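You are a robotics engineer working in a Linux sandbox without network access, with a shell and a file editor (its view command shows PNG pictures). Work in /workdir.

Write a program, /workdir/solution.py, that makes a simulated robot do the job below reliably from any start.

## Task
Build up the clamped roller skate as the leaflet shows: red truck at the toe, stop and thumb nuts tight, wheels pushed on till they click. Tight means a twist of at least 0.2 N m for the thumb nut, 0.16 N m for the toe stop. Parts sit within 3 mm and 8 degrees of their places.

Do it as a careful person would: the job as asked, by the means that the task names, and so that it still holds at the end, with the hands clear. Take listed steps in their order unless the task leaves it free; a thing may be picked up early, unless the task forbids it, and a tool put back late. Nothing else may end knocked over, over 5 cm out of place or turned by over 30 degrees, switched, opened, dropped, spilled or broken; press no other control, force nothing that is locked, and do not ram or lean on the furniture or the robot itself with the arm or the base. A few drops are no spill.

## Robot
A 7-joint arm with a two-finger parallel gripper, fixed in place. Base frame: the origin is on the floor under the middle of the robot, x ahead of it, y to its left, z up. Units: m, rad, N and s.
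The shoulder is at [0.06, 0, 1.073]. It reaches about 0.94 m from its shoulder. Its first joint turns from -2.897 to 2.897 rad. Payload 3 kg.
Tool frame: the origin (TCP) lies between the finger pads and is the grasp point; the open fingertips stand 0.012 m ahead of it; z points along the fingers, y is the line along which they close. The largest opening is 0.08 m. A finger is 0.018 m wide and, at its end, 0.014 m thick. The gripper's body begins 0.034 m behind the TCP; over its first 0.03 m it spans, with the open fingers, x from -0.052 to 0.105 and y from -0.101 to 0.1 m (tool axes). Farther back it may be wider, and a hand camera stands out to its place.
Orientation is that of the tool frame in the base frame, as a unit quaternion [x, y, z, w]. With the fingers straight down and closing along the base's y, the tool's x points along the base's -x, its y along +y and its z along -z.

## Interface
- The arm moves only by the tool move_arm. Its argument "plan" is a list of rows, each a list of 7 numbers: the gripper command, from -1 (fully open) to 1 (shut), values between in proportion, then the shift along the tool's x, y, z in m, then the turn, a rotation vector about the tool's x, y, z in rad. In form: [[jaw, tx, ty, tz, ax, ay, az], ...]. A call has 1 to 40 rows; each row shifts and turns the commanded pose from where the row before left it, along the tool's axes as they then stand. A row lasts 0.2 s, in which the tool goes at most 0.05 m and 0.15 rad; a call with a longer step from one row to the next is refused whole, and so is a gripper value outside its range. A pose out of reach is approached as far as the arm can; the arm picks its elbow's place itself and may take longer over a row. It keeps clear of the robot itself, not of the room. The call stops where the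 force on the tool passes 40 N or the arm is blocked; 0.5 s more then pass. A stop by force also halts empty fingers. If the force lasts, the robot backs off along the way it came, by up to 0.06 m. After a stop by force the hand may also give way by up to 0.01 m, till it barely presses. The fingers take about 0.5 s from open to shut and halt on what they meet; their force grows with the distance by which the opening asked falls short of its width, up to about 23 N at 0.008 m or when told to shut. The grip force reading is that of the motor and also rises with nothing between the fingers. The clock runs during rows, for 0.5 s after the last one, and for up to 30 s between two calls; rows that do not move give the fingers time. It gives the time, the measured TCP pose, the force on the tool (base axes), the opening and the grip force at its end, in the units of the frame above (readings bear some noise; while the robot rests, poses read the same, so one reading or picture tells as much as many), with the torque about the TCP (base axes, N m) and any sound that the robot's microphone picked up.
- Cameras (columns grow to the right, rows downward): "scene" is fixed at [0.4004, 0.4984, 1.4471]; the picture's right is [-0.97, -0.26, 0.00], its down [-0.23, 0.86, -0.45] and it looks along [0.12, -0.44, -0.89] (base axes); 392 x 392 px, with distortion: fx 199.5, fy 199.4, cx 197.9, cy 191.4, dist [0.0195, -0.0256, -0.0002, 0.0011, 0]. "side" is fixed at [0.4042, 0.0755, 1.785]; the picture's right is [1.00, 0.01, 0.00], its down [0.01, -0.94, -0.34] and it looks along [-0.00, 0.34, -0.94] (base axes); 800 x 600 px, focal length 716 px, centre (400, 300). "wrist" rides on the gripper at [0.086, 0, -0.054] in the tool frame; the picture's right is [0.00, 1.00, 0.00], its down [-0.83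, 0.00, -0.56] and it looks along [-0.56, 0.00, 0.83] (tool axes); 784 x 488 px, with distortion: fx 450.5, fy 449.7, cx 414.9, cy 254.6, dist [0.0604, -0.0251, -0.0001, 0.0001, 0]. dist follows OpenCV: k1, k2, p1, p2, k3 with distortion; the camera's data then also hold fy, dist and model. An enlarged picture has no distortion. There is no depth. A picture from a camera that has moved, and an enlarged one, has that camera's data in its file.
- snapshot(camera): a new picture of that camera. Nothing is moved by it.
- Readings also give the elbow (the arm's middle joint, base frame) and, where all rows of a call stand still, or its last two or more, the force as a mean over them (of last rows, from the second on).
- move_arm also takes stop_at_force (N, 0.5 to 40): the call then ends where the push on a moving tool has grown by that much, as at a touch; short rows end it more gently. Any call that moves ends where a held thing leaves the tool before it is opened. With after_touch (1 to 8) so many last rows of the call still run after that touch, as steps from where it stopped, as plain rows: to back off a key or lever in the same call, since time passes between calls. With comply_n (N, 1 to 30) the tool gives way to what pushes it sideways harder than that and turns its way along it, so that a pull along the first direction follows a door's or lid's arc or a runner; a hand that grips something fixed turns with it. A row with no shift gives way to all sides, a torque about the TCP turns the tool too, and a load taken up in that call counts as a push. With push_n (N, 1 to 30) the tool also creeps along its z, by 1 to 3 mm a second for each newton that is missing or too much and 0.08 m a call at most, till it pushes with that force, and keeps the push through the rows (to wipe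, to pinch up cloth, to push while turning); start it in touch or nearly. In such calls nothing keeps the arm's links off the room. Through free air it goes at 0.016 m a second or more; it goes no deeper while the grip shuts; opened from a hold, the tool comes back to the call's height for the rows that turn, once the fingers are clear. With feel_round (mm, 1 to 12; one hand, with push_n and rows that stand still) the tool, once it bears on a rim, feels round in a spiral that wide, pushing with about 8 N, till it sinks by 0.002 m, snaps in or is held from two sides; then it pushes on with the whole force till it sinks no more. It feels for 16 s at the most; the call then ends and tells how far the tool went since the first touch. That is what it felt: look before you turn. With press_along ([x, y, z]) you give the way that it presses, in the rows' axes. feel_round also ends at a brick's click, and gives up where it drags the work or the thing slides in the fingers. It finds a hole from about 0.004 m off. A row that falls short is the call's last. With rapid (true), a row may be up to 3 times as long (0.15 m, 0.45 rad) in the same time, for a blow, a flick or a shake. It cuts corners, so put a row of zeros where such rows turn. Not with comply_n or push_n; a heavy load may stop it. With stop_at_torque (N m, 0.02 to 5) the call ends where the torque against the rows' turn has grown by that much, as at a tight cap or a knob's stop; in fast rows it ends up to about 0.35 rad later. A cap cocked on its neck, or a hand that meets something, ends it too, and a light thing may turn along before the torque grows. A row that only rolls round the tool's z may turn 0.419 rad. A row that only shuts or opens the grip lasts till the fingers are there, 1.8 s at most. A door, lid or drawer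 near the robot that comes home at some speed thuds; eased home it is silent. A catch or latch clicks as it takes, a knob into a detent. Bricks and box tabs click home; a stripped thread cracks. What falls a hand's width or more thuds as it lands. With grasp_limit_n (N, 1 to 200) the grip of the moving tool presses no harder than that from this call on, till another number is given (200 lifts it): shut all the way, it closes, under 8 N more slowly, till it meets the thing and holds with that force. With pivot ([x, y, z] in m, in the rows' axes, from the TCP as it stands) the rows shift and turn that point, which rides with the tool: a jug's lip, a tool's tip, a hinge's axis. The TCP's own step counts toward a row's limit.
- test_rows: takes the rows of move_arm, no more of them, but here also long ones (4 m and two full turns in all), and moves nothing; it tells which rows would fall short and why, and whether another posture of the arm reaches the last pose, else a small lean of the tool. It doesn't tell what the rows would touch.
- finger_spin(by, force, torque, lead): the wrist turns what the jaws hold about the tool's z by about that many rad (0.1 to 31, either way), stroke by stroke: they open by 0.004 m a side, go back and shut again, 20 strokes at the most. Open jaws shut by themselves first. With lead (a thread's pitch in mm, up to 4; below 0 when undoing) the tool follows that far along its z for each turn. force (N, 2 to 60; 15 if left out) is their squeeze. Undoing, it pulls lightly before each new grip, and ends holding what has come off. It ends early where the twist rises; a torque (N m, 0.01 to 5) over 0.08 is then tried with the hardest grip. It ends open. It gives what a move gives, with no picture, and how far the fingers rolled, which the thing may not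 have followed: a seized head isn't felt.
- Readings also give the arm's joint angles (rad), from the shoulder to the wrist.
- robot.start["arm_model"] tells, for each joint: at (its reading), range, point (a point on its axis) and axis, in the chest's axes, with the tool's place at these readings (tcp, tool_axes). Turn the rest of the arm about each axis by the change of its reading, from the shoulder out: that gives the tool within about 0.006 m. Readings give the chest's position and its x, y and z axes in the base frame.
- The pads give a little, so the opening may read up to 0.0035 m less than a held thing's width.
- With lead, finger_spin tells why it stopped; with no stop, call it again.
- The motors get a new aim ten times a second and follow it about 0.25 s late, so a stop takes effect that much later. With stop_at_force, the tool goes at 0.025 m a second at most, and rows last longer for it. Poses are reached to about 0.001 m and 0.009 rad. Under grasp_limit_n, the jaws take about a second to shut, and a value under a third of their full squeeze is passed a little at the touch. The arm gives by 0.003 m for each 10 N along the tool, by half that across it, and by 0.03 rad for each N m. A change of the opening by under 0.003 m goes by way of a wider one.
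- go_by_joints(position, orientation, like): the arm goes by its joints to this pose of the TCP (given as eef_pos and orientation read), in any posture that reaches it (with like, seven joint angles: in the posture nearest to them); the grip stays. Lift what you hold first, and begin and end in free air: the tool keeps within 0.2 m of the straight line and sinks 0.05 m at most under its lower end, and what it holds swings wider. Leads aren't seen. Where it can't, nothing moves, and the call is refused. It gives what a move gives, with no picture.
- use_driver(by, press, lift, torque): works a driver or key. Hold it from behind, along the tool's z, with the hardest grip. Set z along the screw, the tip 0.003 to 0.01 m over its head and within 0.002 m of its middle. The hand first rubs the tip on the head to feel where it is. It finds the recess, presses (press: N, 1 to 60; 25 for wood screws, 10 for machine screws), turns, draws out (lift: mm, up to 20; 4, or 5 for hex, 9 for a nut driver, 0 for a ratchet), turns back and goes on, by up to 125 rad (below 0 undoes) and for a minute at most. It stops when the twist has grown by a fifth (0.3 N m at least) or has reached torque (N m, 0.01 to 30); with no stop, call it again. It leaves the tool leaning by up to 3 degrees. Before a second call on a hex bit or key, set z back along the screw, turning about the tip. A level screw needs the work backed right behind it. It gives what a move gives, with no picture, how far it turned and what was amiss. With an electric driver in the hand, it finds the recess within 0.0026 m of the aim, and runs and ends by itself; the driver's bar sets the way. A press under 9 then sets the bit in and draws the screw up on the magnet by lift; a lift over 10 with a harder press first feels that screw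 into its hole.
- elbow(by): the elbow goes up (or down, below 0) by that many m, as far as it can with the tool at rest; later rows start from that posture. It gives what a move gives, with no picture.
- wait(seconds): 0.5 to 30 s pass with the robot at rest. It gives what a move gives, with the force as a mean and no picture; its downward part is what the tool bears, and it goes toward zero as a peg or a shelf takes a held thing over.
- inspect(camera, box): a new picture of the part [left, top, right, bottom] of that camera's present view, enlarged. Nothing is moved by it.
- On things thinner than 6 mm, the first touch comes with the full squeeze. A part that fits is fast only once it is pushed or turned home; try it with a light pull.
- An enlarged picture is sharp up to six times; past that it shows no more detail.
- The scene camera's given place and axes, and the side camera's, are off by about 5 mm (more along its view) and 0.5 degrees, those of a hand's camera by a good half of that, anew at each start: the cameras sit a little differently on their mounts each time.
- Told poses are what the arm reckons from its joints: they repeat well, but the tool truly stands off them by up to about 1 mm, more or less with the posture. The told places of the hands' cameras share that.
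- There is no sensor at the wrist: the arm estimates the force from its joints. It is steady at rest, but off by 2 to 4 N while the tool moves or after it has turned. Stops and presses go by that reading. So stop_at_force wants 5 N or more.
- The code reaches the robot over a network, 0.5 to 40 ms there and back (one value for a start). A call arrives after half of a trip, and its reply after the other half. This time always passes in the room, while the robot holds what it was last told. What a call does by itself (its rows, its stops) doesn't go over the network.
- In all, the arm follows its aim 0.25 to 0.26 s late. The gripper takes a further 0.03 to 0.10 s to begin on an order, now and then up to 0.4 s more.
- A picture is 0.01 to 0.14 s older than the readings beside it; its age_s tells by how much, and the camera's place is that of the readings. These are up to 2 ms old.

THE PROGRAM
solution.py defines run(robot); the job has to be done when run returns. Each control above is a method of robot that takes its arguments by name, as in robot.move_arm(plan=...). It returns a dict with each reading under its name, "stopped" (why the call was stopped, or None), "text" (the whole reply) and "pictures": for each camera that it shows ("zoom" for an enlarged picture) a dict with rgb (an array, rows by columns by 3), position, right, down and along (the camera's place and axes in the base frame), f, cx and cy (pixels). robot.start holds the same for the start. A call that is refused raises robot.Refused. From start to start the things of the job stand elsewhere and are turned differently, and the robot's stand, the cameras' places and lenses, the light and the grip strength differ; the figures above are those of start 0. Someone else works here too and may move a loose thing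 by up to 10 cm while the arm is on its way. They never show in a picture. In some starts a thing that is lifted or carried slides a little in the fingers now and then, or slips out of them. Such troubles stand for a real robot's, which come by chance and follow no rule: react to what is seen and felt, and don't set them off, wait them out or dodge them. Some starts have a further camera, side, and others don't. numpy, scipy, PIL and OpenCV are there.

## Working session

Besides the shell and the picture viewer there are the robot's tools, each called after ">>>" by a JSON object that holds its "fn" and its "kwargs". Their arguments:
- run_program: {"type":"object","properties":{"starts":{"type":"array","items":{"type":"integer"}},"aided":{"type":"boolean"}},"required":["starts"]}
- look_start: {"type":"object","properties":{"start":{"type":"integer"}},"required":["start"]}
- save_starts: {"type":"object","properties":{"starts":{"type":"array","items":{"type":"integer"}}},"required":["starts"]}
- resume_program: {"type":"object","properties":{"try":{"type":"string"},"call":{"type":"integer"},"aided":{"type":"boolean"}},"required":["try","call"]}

Start 0 reads:
time_s: 0.0
eef_pos: [0.4362, 0.0602, 1.0887]
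orientation: [0.0, 1.0, 0.0, 0.0]
contact_force: [0.0, 0.0, 0.0]
moment: [0.0, 0.0, 0.0]
finger_gap: 0.08
grip_force: 0.1
joint angles: [0.145, -0.531, 0.012, 2.548, 0.007, 1.124, 0.152]
elbow: [-0.0281, -0.0119, 1.3869]
chest position: [0.0001, -0.0, 1.0732]
chest axes: [[1.0, 0.0, 0.0], [0.0, 1.0, 0.0], [0.0, 0.0, 1.0]]
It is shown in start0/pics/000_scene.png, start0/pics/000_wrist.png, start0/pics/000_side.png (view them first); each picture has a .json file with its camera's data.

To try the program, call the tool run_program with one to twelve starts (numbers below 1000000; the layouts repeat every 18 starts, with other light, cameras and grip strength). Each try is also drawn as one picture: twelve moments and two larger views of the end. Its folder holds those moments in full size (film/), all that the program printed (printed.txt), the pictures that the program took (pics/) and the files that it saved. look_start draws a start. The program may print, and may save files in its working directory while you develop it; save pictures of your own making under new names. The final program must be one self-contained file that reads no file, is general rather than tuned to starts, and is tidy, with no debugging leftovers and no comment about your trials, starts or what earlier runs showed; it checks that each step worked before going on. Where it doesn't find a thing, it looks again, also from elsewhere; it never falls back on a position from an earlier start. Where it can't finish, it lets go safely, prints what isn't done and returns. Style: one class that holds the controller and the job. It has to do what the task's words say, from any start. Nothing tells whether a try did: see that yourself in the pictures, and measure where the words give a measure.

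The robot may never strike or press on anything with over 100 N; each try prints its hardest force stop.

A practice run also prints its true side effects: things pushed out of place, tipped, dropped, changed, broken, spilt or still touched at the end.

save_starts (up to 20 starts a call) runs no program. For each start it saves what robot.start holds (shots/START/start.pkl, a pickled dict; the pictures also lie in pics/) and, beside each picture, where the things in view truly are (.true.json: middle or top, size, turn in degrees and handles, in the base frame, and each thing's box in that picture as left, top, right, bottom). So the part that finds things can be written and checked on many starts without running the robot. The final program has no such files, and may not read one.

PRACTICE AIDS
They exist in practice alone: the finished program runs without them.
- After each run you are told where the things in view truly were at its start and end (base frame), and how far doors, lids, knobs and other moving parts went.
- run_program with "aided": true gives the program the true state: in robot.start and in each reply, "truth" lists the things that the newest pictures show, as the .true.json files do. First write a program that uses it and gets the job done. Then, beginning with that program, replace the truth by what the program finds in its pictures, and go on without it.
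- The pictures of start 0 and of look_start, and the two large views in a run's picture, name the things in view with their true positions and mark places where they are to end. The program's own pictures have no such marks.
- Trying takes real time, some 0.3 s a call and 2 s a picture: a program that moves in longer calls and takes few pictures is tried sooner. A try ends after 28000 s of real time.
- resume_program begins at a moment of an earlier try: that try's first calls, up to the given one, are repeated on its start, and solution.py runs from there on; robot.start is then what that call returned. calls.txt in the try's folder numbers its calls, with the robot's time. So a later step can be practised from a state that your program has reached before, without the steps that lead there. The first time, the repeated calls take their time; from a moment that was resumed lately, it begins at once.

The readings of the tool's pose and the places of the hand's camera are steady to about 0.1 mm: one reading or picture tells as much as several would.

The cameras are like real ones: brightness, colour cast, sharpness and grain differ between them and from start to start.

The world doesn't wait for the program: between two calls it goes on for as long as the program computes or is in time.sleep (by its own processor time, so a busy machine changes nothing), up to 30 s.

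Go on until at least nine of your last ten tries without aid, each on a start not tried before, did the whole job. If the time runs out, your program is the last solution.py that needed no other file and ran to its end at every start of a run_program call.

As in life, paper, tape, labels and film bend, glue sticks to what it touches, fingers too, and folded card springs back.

```bash
cd /workdir; ls -laR . | head -50; for f in start0/pics/*.json; do echo $f; cat $f; echo; done; nproc; free -g; python3 -V
```

```text
.:
total 16
drwxr-xr-x  4 agent agent 4096 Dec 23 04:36 .
drwxr-xr-x 22 root  root  4096 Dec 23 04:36 ..
drwxr-xr-x  2 agent agent 4096 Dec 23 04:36 pics
drwxr-xr-x  3 agent agent 4096 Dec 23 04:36 start0

./pics:
total 8
drwxr-xr-x 2 agent agent 4096 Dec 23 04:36 .
drwxr-xr-x 4 agent agent 4096 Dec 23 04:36 ..

./start0:
total 12
drwxr-xr-x 3 agent agent 4096 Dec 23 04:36 .
drwxr-xr-x 4 agent agent 4096 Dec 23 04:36 ..
drwxr-xr-x 2 agent agent 4096 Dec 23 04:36 pics

./start0/pics:
total 1388
drwxr-xr-x 2 agent agent   4096 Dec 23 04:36 .
drwxr-xr-x 3 agent agent   4096 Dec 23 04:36 ..
-rw-r--r-- 1 agent agent    277 Jan  1  1970 000_scene.json
-rw-r--r-- 1 agent agent 245323 Jan  1  1970 000_scene.png
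-rw-r--r-- 1 agent agent    191 Jan  1  1970 000_side.json
-rw-r--r-- 1 agent agent 723555 Jan  1  1970 000_side.png
-rw-r--r-- 1 agent agent    271 Jan  1  1970 000_wrist.json
-rw-r--r-- 1 agent agent 427640 Jan  1  1970 000_wrist.png
start0/pics/000_scene.json
{"position": [0.4004, 0.4984, 1.4471], "right": [-0.9664, -0.257, 0.0], "down": [-0.2293, 0.8622, -0.4518], "along": [0.1161, -0.4366, -0.8921], "f": 199.5, "cx": 197.9, "cy": 191.4, "fy": 199.4, "dist": [0.0195, -0.0256, -0.0002, 0.0011, 0], "model": "radial", "age_s": 0.091}
start0/pics/000_side.json
{"position": [0.4042, 0.0755, 1.785], "right": [1.0, 0.0075, 0.0], "down": [0.0071, -0.9408, -0.339], "along": [-0.0026, 0.339, -0.9408], "f": 716.0, "cx": 400.0, "cy": 300.0, "age_s": 0.084}
start0/pics/000_wrist.json
{"position": [0.3506, 0.06, 1.1427], "right": [-0.0011, 1.0, 0.0004], "down": [0.8262, 0.0007, 0.5633], "along": [0.5633, 0.001, -0.8262], "f": 450.5, "cx": 414.9, "cy": 254.6, "fy": 449.7, "dist": [0.0604, -0.0251, -0.0001, 0.0001, 0], "model": "radial", "age_s": 0.024}
2
               total        used        free      shared  buff/cache   available
Mem:               3           0           3           0           0           3
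Swap:              0           0           0
Python 3.13.15
```

View /workdir/start0/pics/000_scene.png

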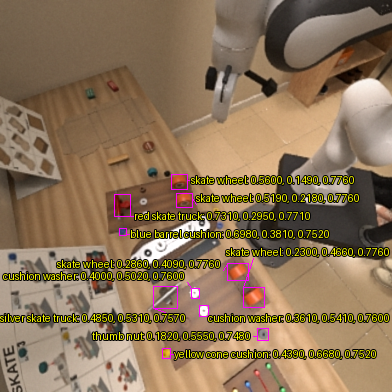

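View /workdir/start0/pics/000_wrist.png

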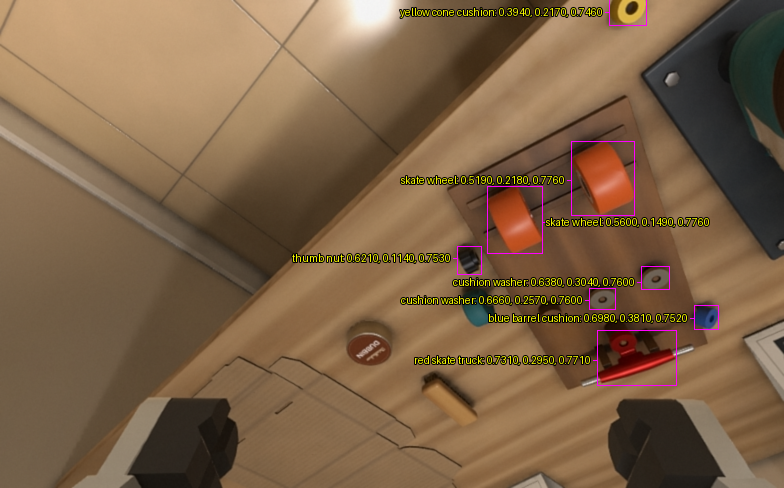

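View /workdir/start0/pics/000_side.png

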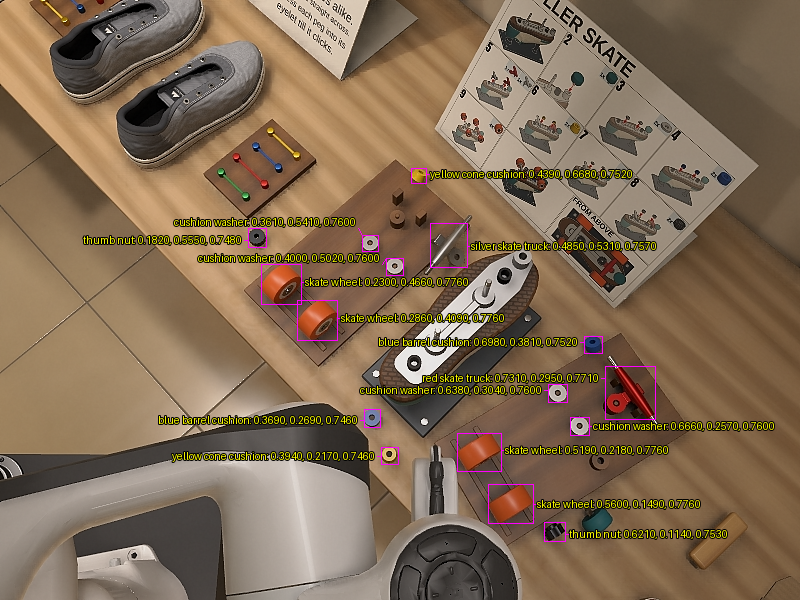

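>>> {"fn": "save_starts", "kwargs": {"starts": [0,1,2,3,4,5,6,7,8,9,10,11,12,13,14,15,16,17]}}

```text
shots/0: start.pkl, pics/000_scene.true.json, pics/000_wrist.true.json, pics/000_side.true.json
shots/1: start.pkl, pics/000_scene.true.json, pics/000_wrist.true.json, pics/000_side.true.json
shots/2: start.pkl, pics/000_scene.true.json, pics/000_wrist.true.json, pics/000_side.true.json
shots/3: start.pkl, pics/000_scene.true.json, pics/000_wrist.true.json, pics/000_side.true.json
shots/4: start.pkl, pics/000_scene.true.json, pics/000_wrist.true.json, pics/000_side.true.json
shots/5: start.pkl, pics/000_scene.true.json, pics/000_wrist.true.json, pics/000_side.true.json
shots/6: start.pkl, pics/000_scene.true.json, pics/000_wrist.true.json, pics/000_side.true.json
shots/7: start.pkl, pics/000_scene.true.json, pics/000_wrist.true.json, pics/000_side.true.json
shots/8: start.pkl, pics/000_scene.true.json, pics/000_wrist.true.json, pics/000_side.true.json
shots/9: start.pkl, pics/000_scene.true.json, pics/000_wrist.true.json, pics/000_side.true.json
shots/10: start.pkl, pics/000_scene.true.json, pics/000_wrist.true.json, pics/000_side.true.json
shots/11: start.pkl, pics/000_scene.true.json, pics/000_wrist.true.json, pics/000_side.true.json
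shots/12: start.pkl, pics/000_scene.true.json, pics/000_wrist.true.json, pics/000_side.true.json
shots/13: start.pkl, pics/000_scene.true.json, pics/000_wrist.true.json, pics/000_side.true.json
shots/14: start.pkl, pics/000_scene.true.json, pics/000_wrist.true.json, pics/000_side.true.json
shots/15: start.pkl, pics/000_scene.true.json, pics/000_wrist.true.json, pics/000_side.true.json
shots/16: start.pkl, pics/000_scene.true.json, pics/000_wrist.true.json, pics/000_side.true.json
shots/17: start.pkl, pics/000_scene.true.json, pics/000_wrist.true.json, pics/000_side.true.json
```

```bash
cd /workdir; ls -R shots | head -60; cat shots/0/pics/*side*.true.json; python3 -c "
import pickle
d=pickle.load(open('shots/0/start.pkl','rb'))
for k,v in d.items():
    if k=='pictures':
        for c,p in v.items(): print(c,{a:(b.shape if hasattr(b,'shape') else b) for a,b in p.items()})
    else: print(k,v)
"; pip list 2>/dev/null
```

```text
shots:
0
1
10
11
12
13
14
15
16
17
2
3
4
5
6
7
8
9

shots/0:
pics
start.pkl

shots/0/pics:
000_scene.json
000_scene.png
000_scene.true.json
000_side.json
000_side.png
000_side.true.json
000_wrist.json
000_wrist.png
000_wrist.true.json

shots/1:
pics
start.pkl

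shots/1/pics:
000_scene.json
000_scene.png
000_scene.true.json
000_side.json
000_side.png
000_side.true.json
000_wrist.json
000_wrist.png
000_wrist.true.json

shots/10:
pics
start.pkl

shots/10/pics:
000_scene.json
000_scene.png
000_scene.true.json
000_side.json
000_side.png
{"time_s": 0.0, "things": [{"name": "cushion washer", "centre": [0.4, 0.502, 0.76], "size": [0.026, 0.024, 0.004], "yaw": -45.0, "tilt": 0, "foot_top_z": [0.758, 0.762], "box": [386, 258, 403, 275]}, {"name": "blue barrel cushion", "centre": [0.369, 0.269, 0.746], "size": [0.024, 0.023, 0.012], "yaw": 153.0, "tilt": 0, "foot_top_z": [0.74, 0.752], "box": [364, 409, 380, 427]}, {"name": "silver skate truck", "centre": [0.485, 0.531, 0.757], "size": [0.08, 0.058, 0.046], "yaw": 54.0, "tilt": 30, "foot_top_z": [0.723, 0.791], "box": [430, 223, 467, 267]}, {"name": "yellow cone cushion", "centre": [0.439, 0.668, 0.752], "size": [0.024, 0.023, 0.012], "yaw": -169.0, "tilt": 38, "foot_top_z": [0.738, 0.767], "box": [411, 168, 426, 183]}, {"name": "cushion washer", "centre": [0.361, 0.541, 0.76], "size": [0.026, 0.024, 0.004], "yaw": -45.0, "tilt": 0, "foot_top_z": [0.758, 0.762], "box": [362, 235, 378, 251]}, {"name": "cushion washer", "centre": [0.638, 0.304, 0.76], "size": [0.026, 0.024, 0.004], "yaw": -60.0, "tilt": 0, "foot_top_z": [0.758, 0.762], "box": [548, 384, 567, 402]}, {"name": "blue barrel cushion", "centre": [0.698, 0.381, 0.752], "size": [0.024, 0.023, 0.012], "yaw": -86.0, "tilt": 35, "foot_top_z": [0.738, 0.765], "box": [584, 336, 602, 353]}, {"name": "red skate truck", "centre": [0.731, 0.295, 0.771], "size": [0.08, 0.058, 0.046], "yaw": -60.0, "tilt": 0, "foot_top_z": [0.748, 0.794], "box": [605, 366, 655, 419]}, {"name": "yellow cone cushion", "centre": [0.394, 0.217, 0.746], "size": [0.024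, 0.023, 0.012], "yaw": -32.0, "tilt": 0, "foot_top_z": [0.74, 0.752], "box": [381, 447, 398, 464]}, {"name": "cushion washer", "centre": [0.666, 0.257, 0.76], "size": [0.026, 0.024, 0.004], "yaw": -60.0, "tilt": 0, "foot_top_z": [0.758, 0.762], "box": [570, 417, 589, 435]}, {"name": "thumb nut", "centre": [0.182, 0.555, 0.748], "size": [0.027, 0.026, 0.016], "yaw": -36.0, "tilt": 0, "foot_top_z": [0.74, 0.756], "box": [248, 228, 266, 247]}, {"name": "skate wheel", "centre": [0.23, 0.466, 0.776], "size": [0.056, 0.055, 0.03], "yaw": 45.0, "tilt": 90, "foot_top_z": [0.747, 0.805], "box": [261, 264, 301, 304]}, {"name": "skate wheel", "centre": [0.286, 0.409, 0.776], "size": [0.056, 0.055, 0.03], "yaw": 45.0, "tilt": 90, "foot_top_z": [0.747, 0.805], "box": [297, 300, 337, 340]}, {"name": "thumb nut", "centre": [0.621, 0.114, 0.753], "size": [0.027, 0.026, 0.016], "yaw": 31.0, "tilt": 90, "foot_top_z": [0.736, 0.77], "box": [544, 522, 565, 541]}, {"name": "skate wheel", "centre": [0.519, 0.218, 0.776], "size": [0.056, 0.055, 0.03], "yaw": 30.0, "tilt": 90, "foot_top_z": [0.747, 0.805], "box": [457, 433, 501, 471]}, {"name": "skate wheel", "centre": [0.56, 0.149, 0.776], "size": [0.056, 0.055, 0.03], "yaw": 30.0, "tilt": 90, "foot_top_z": [0.747, 0.805], "box": [488, 484, 533, 523]}]}stopped None
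text time_s: 0.0
eef_pos: [0.4362, 0.0602, 1.0887]
orientation: [0.0, 1.0, 0.0, 0.0]
contact_force: [0.0, 0.0, 0.0]
moment: [0.0, 0.0, 0.0]
finger_gap: 0.08
grip_force: 0.1
joint angles: [0.145, -0.531, 0.012, 2.548, 0.007, 1.124, 0.152]
elbow: [-0.0281, -0.0119, 1.3869]
chest position: [0.0001, -0.0, 1.0732]
chest axes: [[1.0, 0.0, 0.0], [0.0, 1.0, 0.0], [0.0, 0.0, 1.0]]
time_s 0.0
eef_pos [0.4362, 0.0602, 1.0887]
orientation [0.0, 1.0, 0.0, 0.0]
contact_force [0.0, 0.0, 0.0]
moment [0.0, 0.0, 0.0]
finger_gap 0.08
grip_force 0.1
joint angles [0.145, -0.531, 0.012, 2.548, 0.007, 1.124, 0.152]
elbow [-0.0281, -0.0119, 1.3869]
chest position [0.0001, -0.0, 1.0732]
chest axes [[1.0, 0.0, 0.0], [0.0, 1.0, 0.0], [0.0, 0.0, 1.0]]
scene {'position': (3,), 'right': (3,), 'down': (3,), 'along': (3,), 'f': 199.5, 'cx': 197.9, 'cy': 191.4, 'fy': 199.4, 'dist': (5,), 'model': 'radial', 'age_s': 0.091, 'rgb': (392, 392, 3)}
wrist {'position': (3,), 'right': (3,), 'down': (3,), 'along': (3,), 'f': 450.5, 'cx': 414.9, 'cy': 254.6, 'fy': 449.7, 'dist': (5,), 'model': 'radial', 'age_s': 0.024, 'rgb': (488, 784, 3)}
side {'position': (3,), 'right': (3,), 'down': (3,), 'along': (3,), 'f': 716.0, 'cx': 400.0, 'cy': 300.0, 'age_s': 0.084, 'rgb': (600, 800, 3)}
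arm_model {'at': [0.14469, -0.5311, 0.01222, 2.54888, 0.00716, 1.12347, 0.15219], 'range': [[-2.86234, 2.86234], [-1.72788, 1.72788], [-2.86234, 2.86234], [0.10472, 3.03687], [-2.86234, 2.86234], [-0.57596, 3.12414], [-3.64774, 2.07694]], 'point': [[0.06, 0.0, 0.0], [0.06, 0.0, 0.0], [-0.0984, -0.0231, 0.2725], [-0.0282, -0.0118, 0.3142], [0.3493, 0.0467, 0.2227], [0.3493, 0.0467, 0.2227], [0.4363, 0.06, 0.1157]], 'axis': [[0.0, 0.0, 1.0], [-0.1442, 0.9896, 0.0], [-0.5013, -0.073, 0.8622], [-0.1546, 0.988, -0.0062], [0.8914, 0.1368, -0.4321], [-0.1516, 0.9884, 0.0002], [0.0004, 0.0003, -1.0]], 'slides': [False, False, False, False, False, False, False], 'tcp': [0.4363, 0.0601, 0.0157], 'tool_axes': [[-1.0, 0.0, -0.0004], [0.0, 1.0, 0.0003], [0.0004, 0.0003, -1.0]]}
```

```bash
cd /workdir; python3 -c "
import importlib
for m in ['numpy','scipy','PIL','cv2','torch','sklearn','matplotlib','numba','skimage','mujoco']:
    try:
        x=importlib.import_module(m); print(m,x.__version__)
    except Exception as e: print(m,'no')
"; which gcc g++ cc clang; python3 -c "
from PIL import Image
ims=[Image.open(f'shots/{i}/pics/000_side.png') for i in range(18)]
for k in range(5):
    W=Image.new('RGB',(1600,1200))
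    for j in range(4):
        if k*4+j<18: W.paste(ims[k*4+j],((j%2)*800,(j//2)*600))
    W.save(f'pics/m{k}.png')
"
```

```text
numpy 2.3.5
scipy 1.16.1
PIL 12.3.0
cv2 4.12.0
torch no
sklearn no
matplotlib no
numba no
skimage no
mujoco 3.10.0which: no gcc in (/usr/local/sbin:/usr/local/bin:/usr/sbin:/usr/bin:/sbin:/bin)
which: no g++ in (/usr/local/sbin:/usr/local/bin:/usr/sbin:/usr/bin:/sbin:/bin)
which: no cc in (/usr/local/sbin:/usr/local/bin:/usr/sbin:/usr/bin:/sbin:/bin)
which: no clang in (/usr/local/sbin:/usr/local/bin:/usr/sbin:/usr/bin:/sbin:/bin)
```

View /workdir/pics/m0.png

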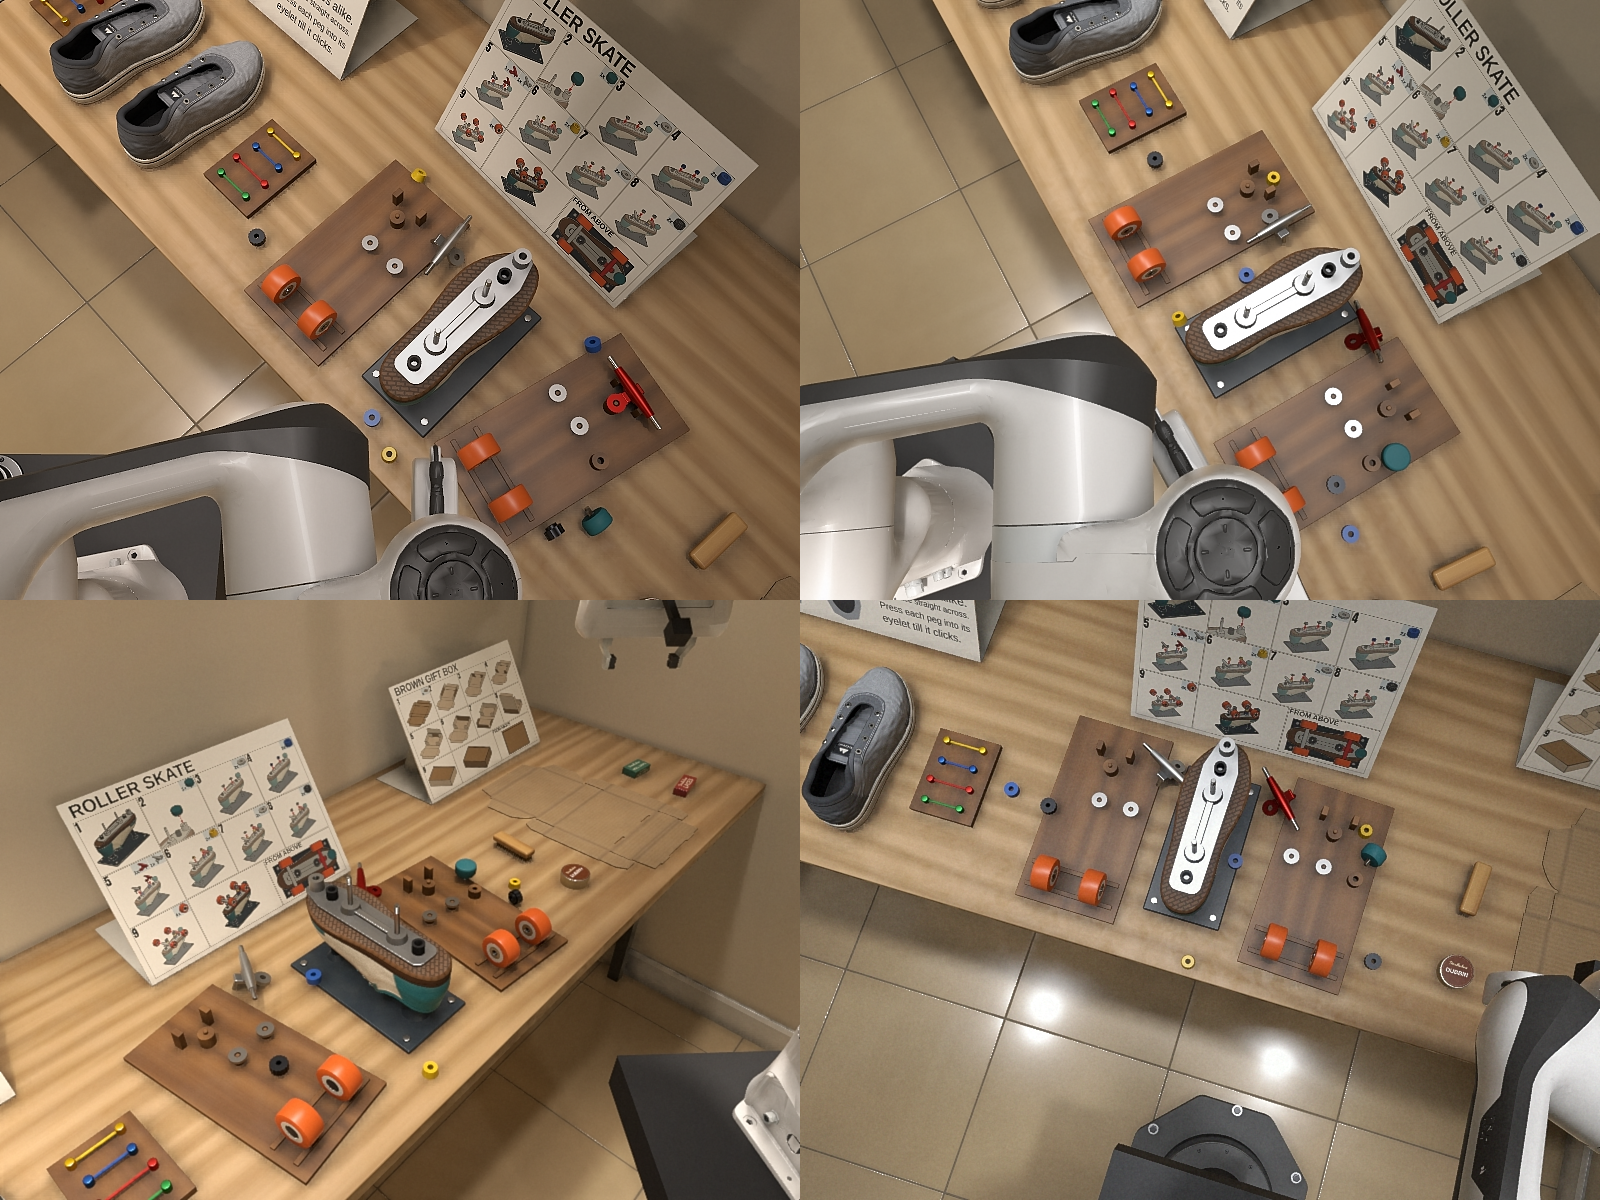

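View /workdir/pics/m1.png

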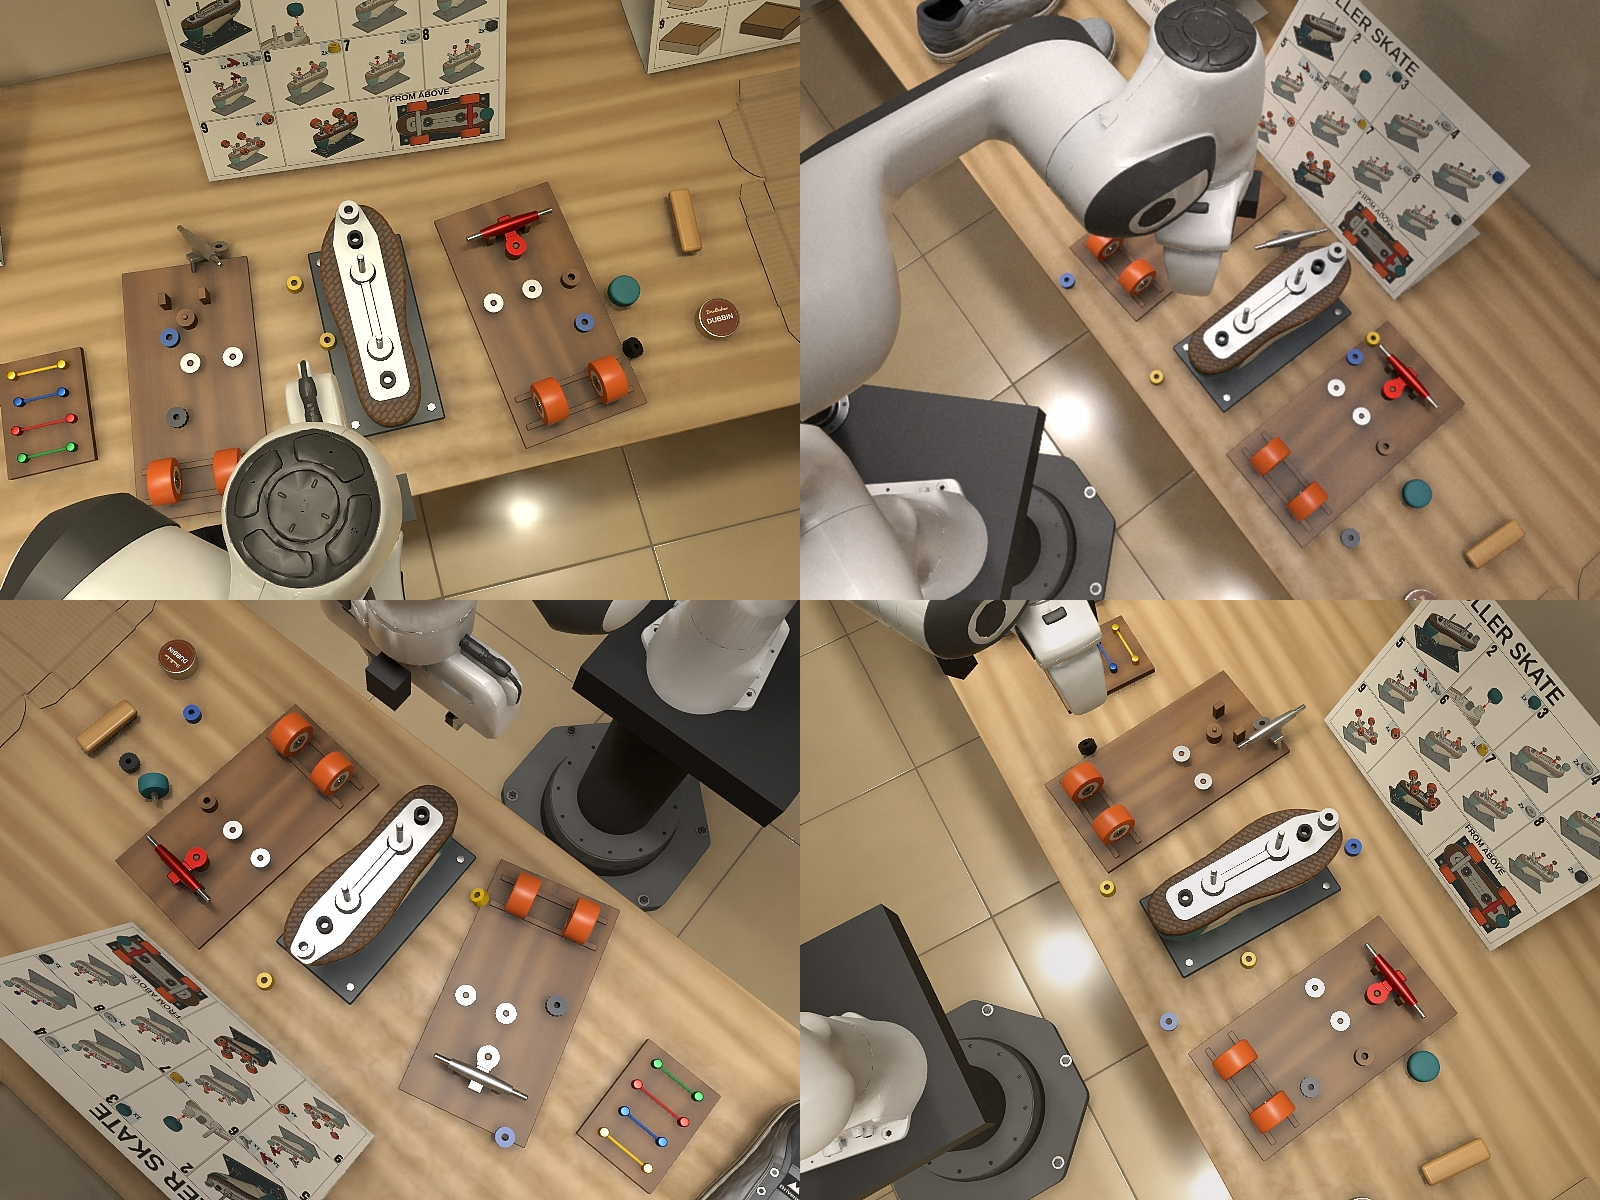

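View /workdir/pics/m2.png

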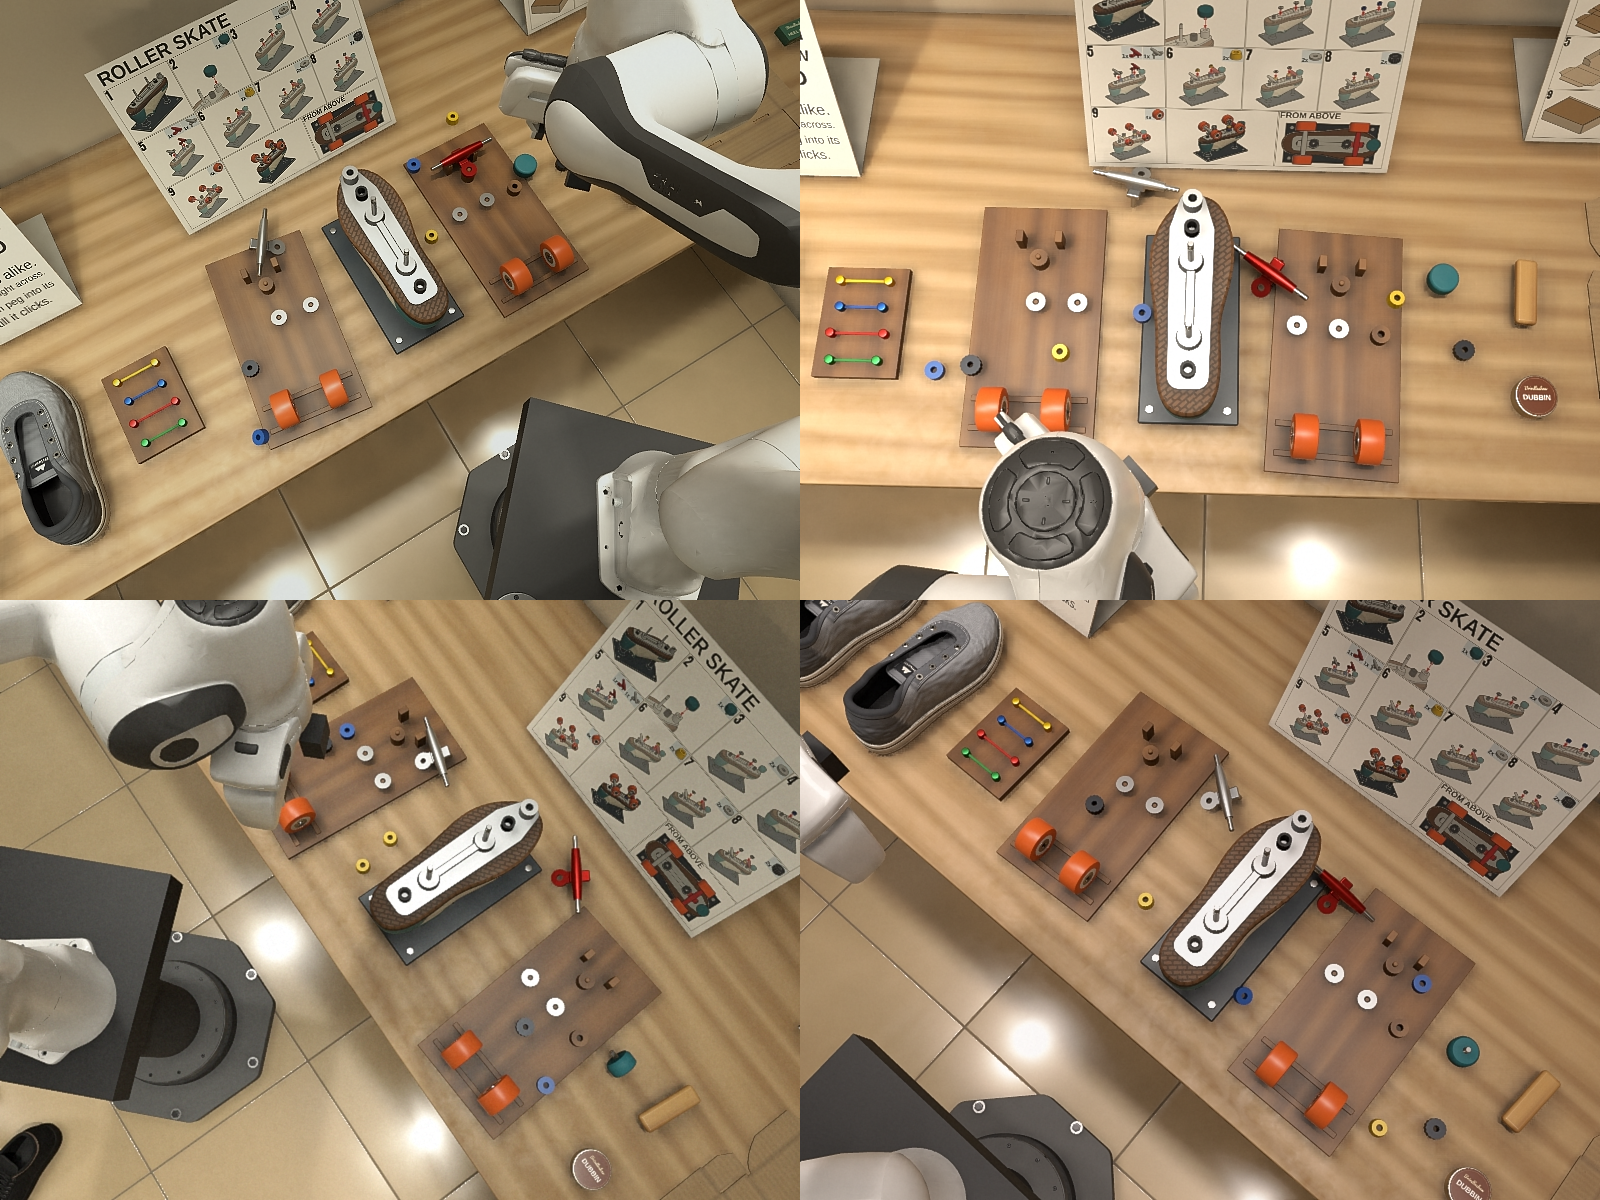

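View /workdir/pics/m3.png

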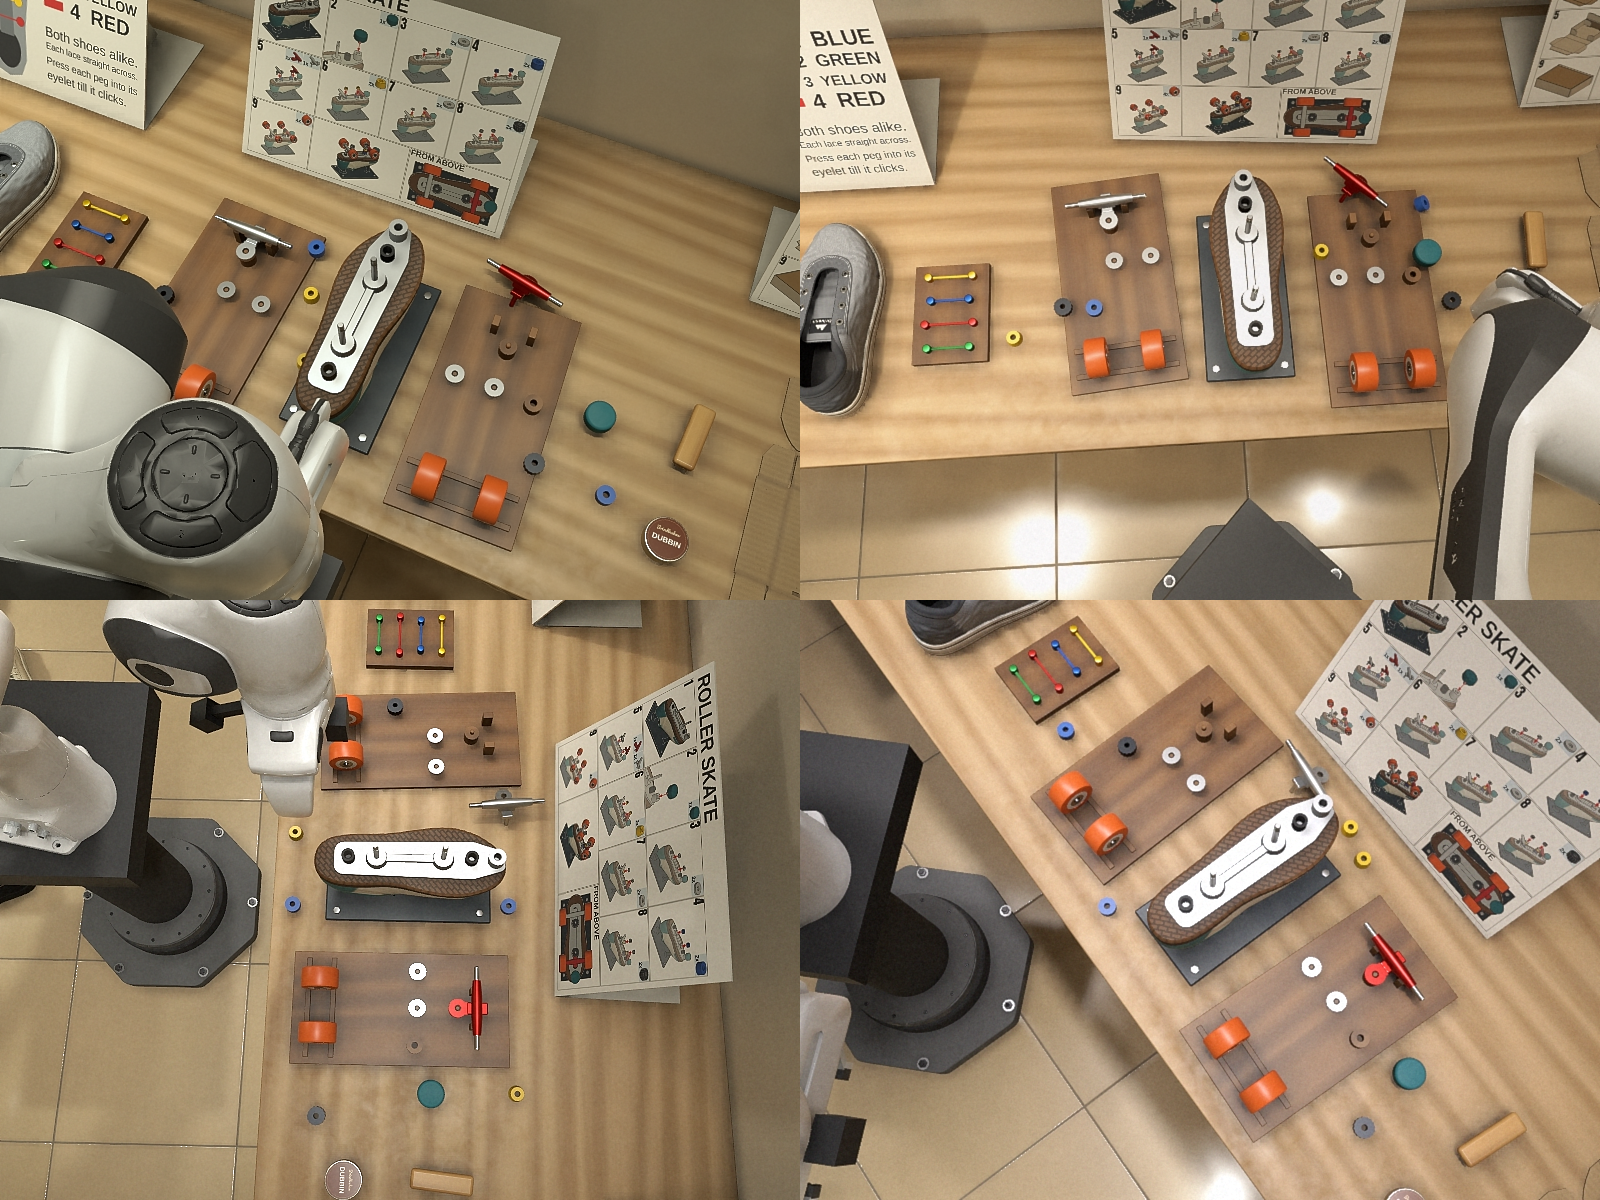

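>>> {"fn": "look_start", "kwargs": {"start": 2}}

```text
time_s: 0.0
eef_pos: [0.5183, 0.1662, 1.1727]
orientation: [-0.001, 1.0, 0.0, 0.0]
contact_force: [0.0, 0.0, 0.0]
moment: [0.0, 0.0, 0.0]
finger_gap: 0.0801
grip_force: 0.1
joint angles: [0.326, -0.232, 0.019, 2.066, 0.003, 1.309, 0.342]
elbow: [0.0661, 0.0041, 1.3999]
chest position: [0.0, 0.0, 1.0733]
chest axes: [[1.0, 0.0, 0.0], [0.0, 1.0, 0.0], [0.0, 0.0, 1.0]]
pictures: runs/002_start2/pics/000_scene.png, runs/002_start2/pics/000_wrist.png, runs/002_start2/pics/000_side.png
```

```bash
cd /workdir; python3 -c "
import json,glob
for i in range(18):
    T={}
    for f in glob.glob(f'shots/{i}/pics/*.true.json'):
        for t in json.load(open(f))['things']:
            T[(t['name'],tuple(t.get('centre',t.get('top',[]))))]=t
    print('--',i)
    s=''
    for k in sorted(T):
        t=T[k]
        if t['name'] in('skate wheel','cushion washer') : continue
        s+=f\"{t['name'][:10]} z{t['centre'][2]} t{t['tilt']} | \"
    print(s, sum(k[0]=='skate wheel' for k in T), sum(k[0]=='cushion washer' for k in T), set(t['tilt'] for t in T.values() if t['name'] in('skate wheel','cushion washer')))
"
```

```text
-- 0
blue barre z0.746 t0 | blue barre z0.752 t35 | red skate  z0.771 t0 | silver ska z0.757 t30 | thumb nut z0.748 t0 | thumb nut z0.753 t90 | yellow con z0.746 t0 | yellow con z0.752 t38 |  4 4 {0, 90}
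-- 1
blue barre z0.746 t0 | blue barre z0.746 t0 | red skate  z0.754 t31 | silver ska z0.758 t13 | thumb nut z0.756 t0 | thumb nut z0.748 t0 | yellow con z0.751 t31 | yellow con z0.754 t0 |  4 4 {0, 90}
-- 2
blue barre z0.754 t0 | red skate  z0.758 t13 | silver ska z0.754 t21 | thumb nut z0.756 t0 | thumb nut z0.753 t90 | toe stop z0.765 t0 | yellow con z0.746 t0 | yellow con z0.746 t0 |  4 4 {0, 90}
-- 3
blue barre z0.754 t0 | blue barre z0.746 t0 | red skate  z0.757 t30 | silver ska z0.757 t30 | thumb nut z0.748 t0 | thumb nut z0.756 t0 | yellow con z0.746 t0 | yellow con z0.754 t0 |  4 4 {0, 90}
-- 4
blue barre z0.754 t0 | blue barre z0.754 t0 | red skate  z0.771 t0 | silver ska z0.758 t40 | thumb nut z0.756 t0 | thumb nut z0.751 t38 | yellow con z0.746 t0 | yellow con z0.754 t0 |  4 4 {0, 90}
-- 5
blue barre z0.746 t0 | blue barre z0.754 t0 | red skate  z0.771 t0 | silver ska z0.757 t30 | thumb nut z0.756 t0 | thumb nut z0.748 t0 | yellow con z0.746 t0 | yellow con z0.754 t0 |  4 4 {0, 90}
-- 6
blue barre z0.746 t0 | blue barre z0.754 t0 | red skate  z0.771 t0 | silver ska z0.771 t0 | thumb nut z0.756 t0 | thumb nut z0.748 t0 | yellow con z0.751 t31 | yellow con z0.746 t0 |  4 4 {0, 90}
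-- 7
blue barre z0.746 t0 | blue barre z0.746 t0 | red skate  z0.771 t0 | silver ska z0.762 t21 | thumb nut z0.751 t34 | thumb nut z0.756 t0 | yellow con z0.746 t0 | yellow con z0.746 t0 |  4 4 {0, 90}
-- 8
blue barre z0.751 t32 | blue barre z0.754 t0 | red skate  z0.771 t0 | silver ska z0.762 t21 | thumb nut z0.756 t0 | thumb nut z0.748 t0 | yellow con z0.746 t0 | yellow con z0.746 t0 |  4 4 {0, 90}
-- 9
blue barre z0.746 t0 | blue barre z0.754 t0 | red skate  z0.757 t30 | silver ska z0.754 t21 | thumb nut z0.756 t0 | thumb nut z0.748 t0 | yellow con z0.754 t0 | yellow con z0.754 t0 |  4 4 {0, 90}
-- 10
blue barre z0.754 t0 | blue barre z0.754 t0 | red skate  z0.754 t21 | silver ska z0.762 t21 | thumb nut z0.756 t0 | thumb nut z0.756 t0 | yellow con z0.746 t0 | yellow con z0.746 t0 |  4 4 {0, 90}
-- 11
blue barre z0.75 t25 | blue barre z0.754 t0 | red skate  z0.754 t26 | silver ska z0.754 t21 | thumb nut z0.748 t0 | thumb nut z0.756 t0 | yellow con z0.746 t0 | yellow con z0.746 t0 |  4 4 {0, 90}
-- 12
blue barre z0.754 t0 | blue barre z0.746 t0 | red skate  z0.757 t30 | silver ska z0.771 t0 | thumb nut z0.756 t0 | thumb nut z0.756 t0 | yellow con z0.746 t0 | yellow con z0.754 t0 |  4 4 {0, 90}
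-- 13
blue barre z0.754 t0 | blue barre z0.752 t42 | red skate  z0.757 t30 | silver ska z0.771 t0 | thumb nut z0.756 t0 | thumb nut z0.748 t0 | yellow con z0.746 t0 | yellow con z0.754 t0 |  4 4 {0, 90}
-- 14
blue barre z0.746 t0 | blue barre z0.746 t0 | red skate  z0.771 t0 | silver ska z0.754 t21 | thumb nut z0.748 t0 | thumb nut z0.756 t0 | yellow con z0.746 t0 | yellow con z0.746 t0 |  4 4 {0, 90}
-- 15
blue barre z0.746 t0 | blue barre z0.746 t0 | red skate  z0.771 t0 | silver ska z0.754 t21 | thumb nut z0.756 t0 | thumb nut z0.748 t0 | yellow con z0.746 t0 | yellow con z0.746 t0 |  4 4 {0, 90}
-- 16
blue barre z0.746 t0 | blue barre z0.752 t34 | red skate  z0.771 t0 | silver ska z0.771 t0 | thumb nut z0.748 t0 | thumb nut z0.748 t0 | yellow con z0.746 t0 | yellow con z0.746 t0 |  4 4 {0, 90}
-- 17
blue barre z0.746 t0 | blue barre z0.752 t35 | red skate  z0.754 t21 | silver ska z0.762 t31 | thumb nut z0.748 t0 | thumb nut z0.751 t35 | yellow con z0.754 t0 | yellow con z0.746 t0 |  4 4 {0, 90}
```

```bash
cd /workdir; cat > solution.py <<'E'
import numpy as np, pickle
from scipy.spatial.transform import Rotation as Rot
def run(robot):
    s=robot.start
    print(s.get('truth'))
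    for box in ([50,100,210,260],[170,100,330,260],[70,230,230,390],[200,200,360,360],[280,250,480,450]):
        r=robot.inspect(camera='side',box=box)
        z=r['pictures']['zoom']
        print({a:(b.shape if hasattr(b,'shape') and b.ndim>1 else b) for a,b in z.items()})
        print(r['text'])
    print(r.keys())
E
```

```text
(no output)
```

>>> {"fn": "run_program", "kwargs": {"starts": [2], "aided": true}}

```text
start 2: the program ran to its end; ended at 0 s after 5 calls; force stops 0; side effects: none; picture: runs/003_start2/film.png
truly, at the start (base frame, m): cushion washer middle [0.212, 0.713, 0.76], turned -36.0 degrees; blue barrel cushion middle [0.32, 0.651, 0.754], turned -150.0 degrees; silver skate truck middle [0.321, 0.747, 0.754], turned 19.0 degrees; yellow cone cushion middle [0.145, 0.481, 0.746], turned -113.0 degrees; cushion washer middle [0.168, 0.745, 0.76], turned -36.0 degrees; cushion washer middle [0.453, 0.46, 0.76], turned -50.0 degrees; red skate truck middle [0.531, 0.57, 0.758], turned 4.0 degrees; yellow cone cushion middle [0.555, 0.295, 0.746], turned -150.0 degrees; cushion washer middle [0.489, 0.418, 0.76], turned -50.0 degrees; thumb nut middle [0.151, 0.687, 0.756], turned 38.0 degrees; skate wheel middle [0.05, 0.649, 0.776], turned 54.0 degrees; skate wheel middle [0.115, 0.603, 0.776], turned 54.0 degrees; thumb nut middle [0.508, 0.304, 0.753], turned 33.0 degrees; skate wheel middle [0.351, 0.355, 0.776], turned 40.0 degrees; skate wheel middle [0.402, 0.293, 0.776], turned 40.0 degrees; toe stop middle [0.572, 0.385, 0.765], turned -143.0 degrees
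truly, at the end (base frame, m): cushion washer middle [0.212, 0.713, 0.76], turned -36.0 degrees; blue barrel cushion middle [0.32, 0.651, 0.754], turned -150.0 degrees; silver skate truck middle [0.321, 0.747, 0.754], turned 19.0 degrees; yellow cone cushion middle [0.145, 0.481, 0.746], turned -113.0 degrees; cushion washer middle [0.168, 0.745, 0.76], turned -36.0 degrees; cushion washer middle [0.453, 0.46, 0.76], turned -50.0 degrees; red skate truck middle [0.531, 0.57, 0.758], turned 4.0 degrees; yellow cone cushion middle [0.555, 0.295, 0.746], turned -150.0 degrees; cushion washer middle [0.489, 0.418, 0.76], turned -50.0 degrees; thumb nut middle [0.151, 0.687, 0.756], turned 38.0 degrees; skate wheel middle [0.05, 0.649, 0.776], turned 54.0 degrees; skate wheel middle [0.115, 0.603, 0.776], turned 54.0 degrees; thumb nut middle [0.508, 0.304, 0.753], turned 33.0 degrees; skate wheel middle [0.351, 0.355, 0.776], turned 40.0 degrees; skate wheel middle [0.402, 0.293, 0.776], turned 40.0 degrees; toe stop middle [0.572, 0.385, 0.765], turned -143.0 degrees
.748, 0.764]}, {'name': 'skate wheel', 'centre': [0.05, 0.649, 0.776], 'size': [0.056, 0.055, 0.03], 'yaw': 54.0, 'tilt': 90, 'foot_top_z': [0.747, 0.805]}, {'name': 'skate wheel', 'centre': [0.115, 0.603, 0.776], 'size': [0.056, 0.055, 0.03], 'yaw': 54.0, 'tilt': 90, 'foot_top_z': [0.747, 0.805]}, {'name': 'thumb nut', 'centre': [0.508, 0.304, 0.753], 'size': [0.027, 0.026, 0.016], 'yaw': 33.0, 'tilt': 90, 'foot_top_z': [0.74, 0.766]}, {'name': 'skate wheel', 'centre': [0.351, 0.355, 0.776], 'size': [0.056, 0.055, 0.03], 'yaw': 40.0, 'tilt': 90, 'foot_top_z': [0.747, 0.805]}, {'name': 'skate wheel', 'centre': [0.402, 0.293, 0.776], 'size': [0.056, 0.055, 0.03], 'yaw': 40.0, 'tilt': 90, 'foot_top_z': [0.747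, 0.805]}, {'name': 'toe stop', 'centre': [0.572, 0.385, 0.765], 'size': [0.04, 0.04, 0.034], 'yaw': -143.0, 'tilt': 0, 'foot_top_z': [0.748, 0.782]}]
{'position': array([-0.4161,  0.5408,  1.5032]), 'right': array([-0.0328, -0.9995,  0.    ]), 'down': array([-0.6303,  0.0207, -0.7761]), 'along': array([ 0.7757, -0.0254, -0.6306]), 'f': 2500.9, 'cx': 1412.5, 'cy': 750.0, 'age_s': 0.102, 'rgb': (600, 800, 3)}
3.75 times; it has an f, cx and cy of its own
{'position': array([-0.4161,  0.5408,  1.5032]), 'right': array([-0.0328, -0.9995,  0.    ]), 'down': array([-0.6303,  0.0207, -0.7761]), 'along': array([ 0.7757, -0.0254, -0.6306]), 'f': 2500.9, 'cx': 962.5, 'cy': 750.0, 'age_s': 0.132, 'rgb': (600, 800, 3)}
3.75 times; it has an f, cx and cy of its own
{'position': array([-0.4161,  0.5408,  1.5032]), 'right': array([-0.0328, -0.9995,  0.    ]), 'down': array([-0.6303,  0.0207, -0.7761]), 'along': array([ 0.7757, -0.0254, -0.6306]), 'f': 2500.9, 'cx': 1337.5, 'cy': 262.5, 'age_s': 0.115, 'rgb': (600, 800, 3)}
3.75 times; it has an f, cx and cy of its own
{'position': array([-0.4161,  0.5408,  1.5032]), 'right': array([-0.0328, -0.9995,  0.    ]), 'down': array([-0.6303,  0.0207, -0.7761]), 'along': array([ 0.7757, -0.0254, -0.6306]), 'f': 2500.9, 'cx': 850.0, 'cy': 375.0, 'age_s': 0.108, 'rgb': (600, 800, 3)}
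3.75 times; it has an f, cx and cy of its own
{'position': array([-0.4161,  0.5408,  1.5032]), 'right': array([-0.0328, -0.9995,  0.    ]), 'down': array([-0.6303,  0.0207, -0.7761]), 'along': array([ 0.7757, -0.0254, -0.6306]), 'f': 2000.7, 'cx': 460.0, 'cy': 150.0, 'age_s': 0.102, 'rgb': (600, 800, 3)}
3.00 times; it has an f, cx and cy of its own
dict_keys(['stopped', 'text', '3.00 times; it has an f, cx and cy of its own', 'truth', 'pictures'])
```

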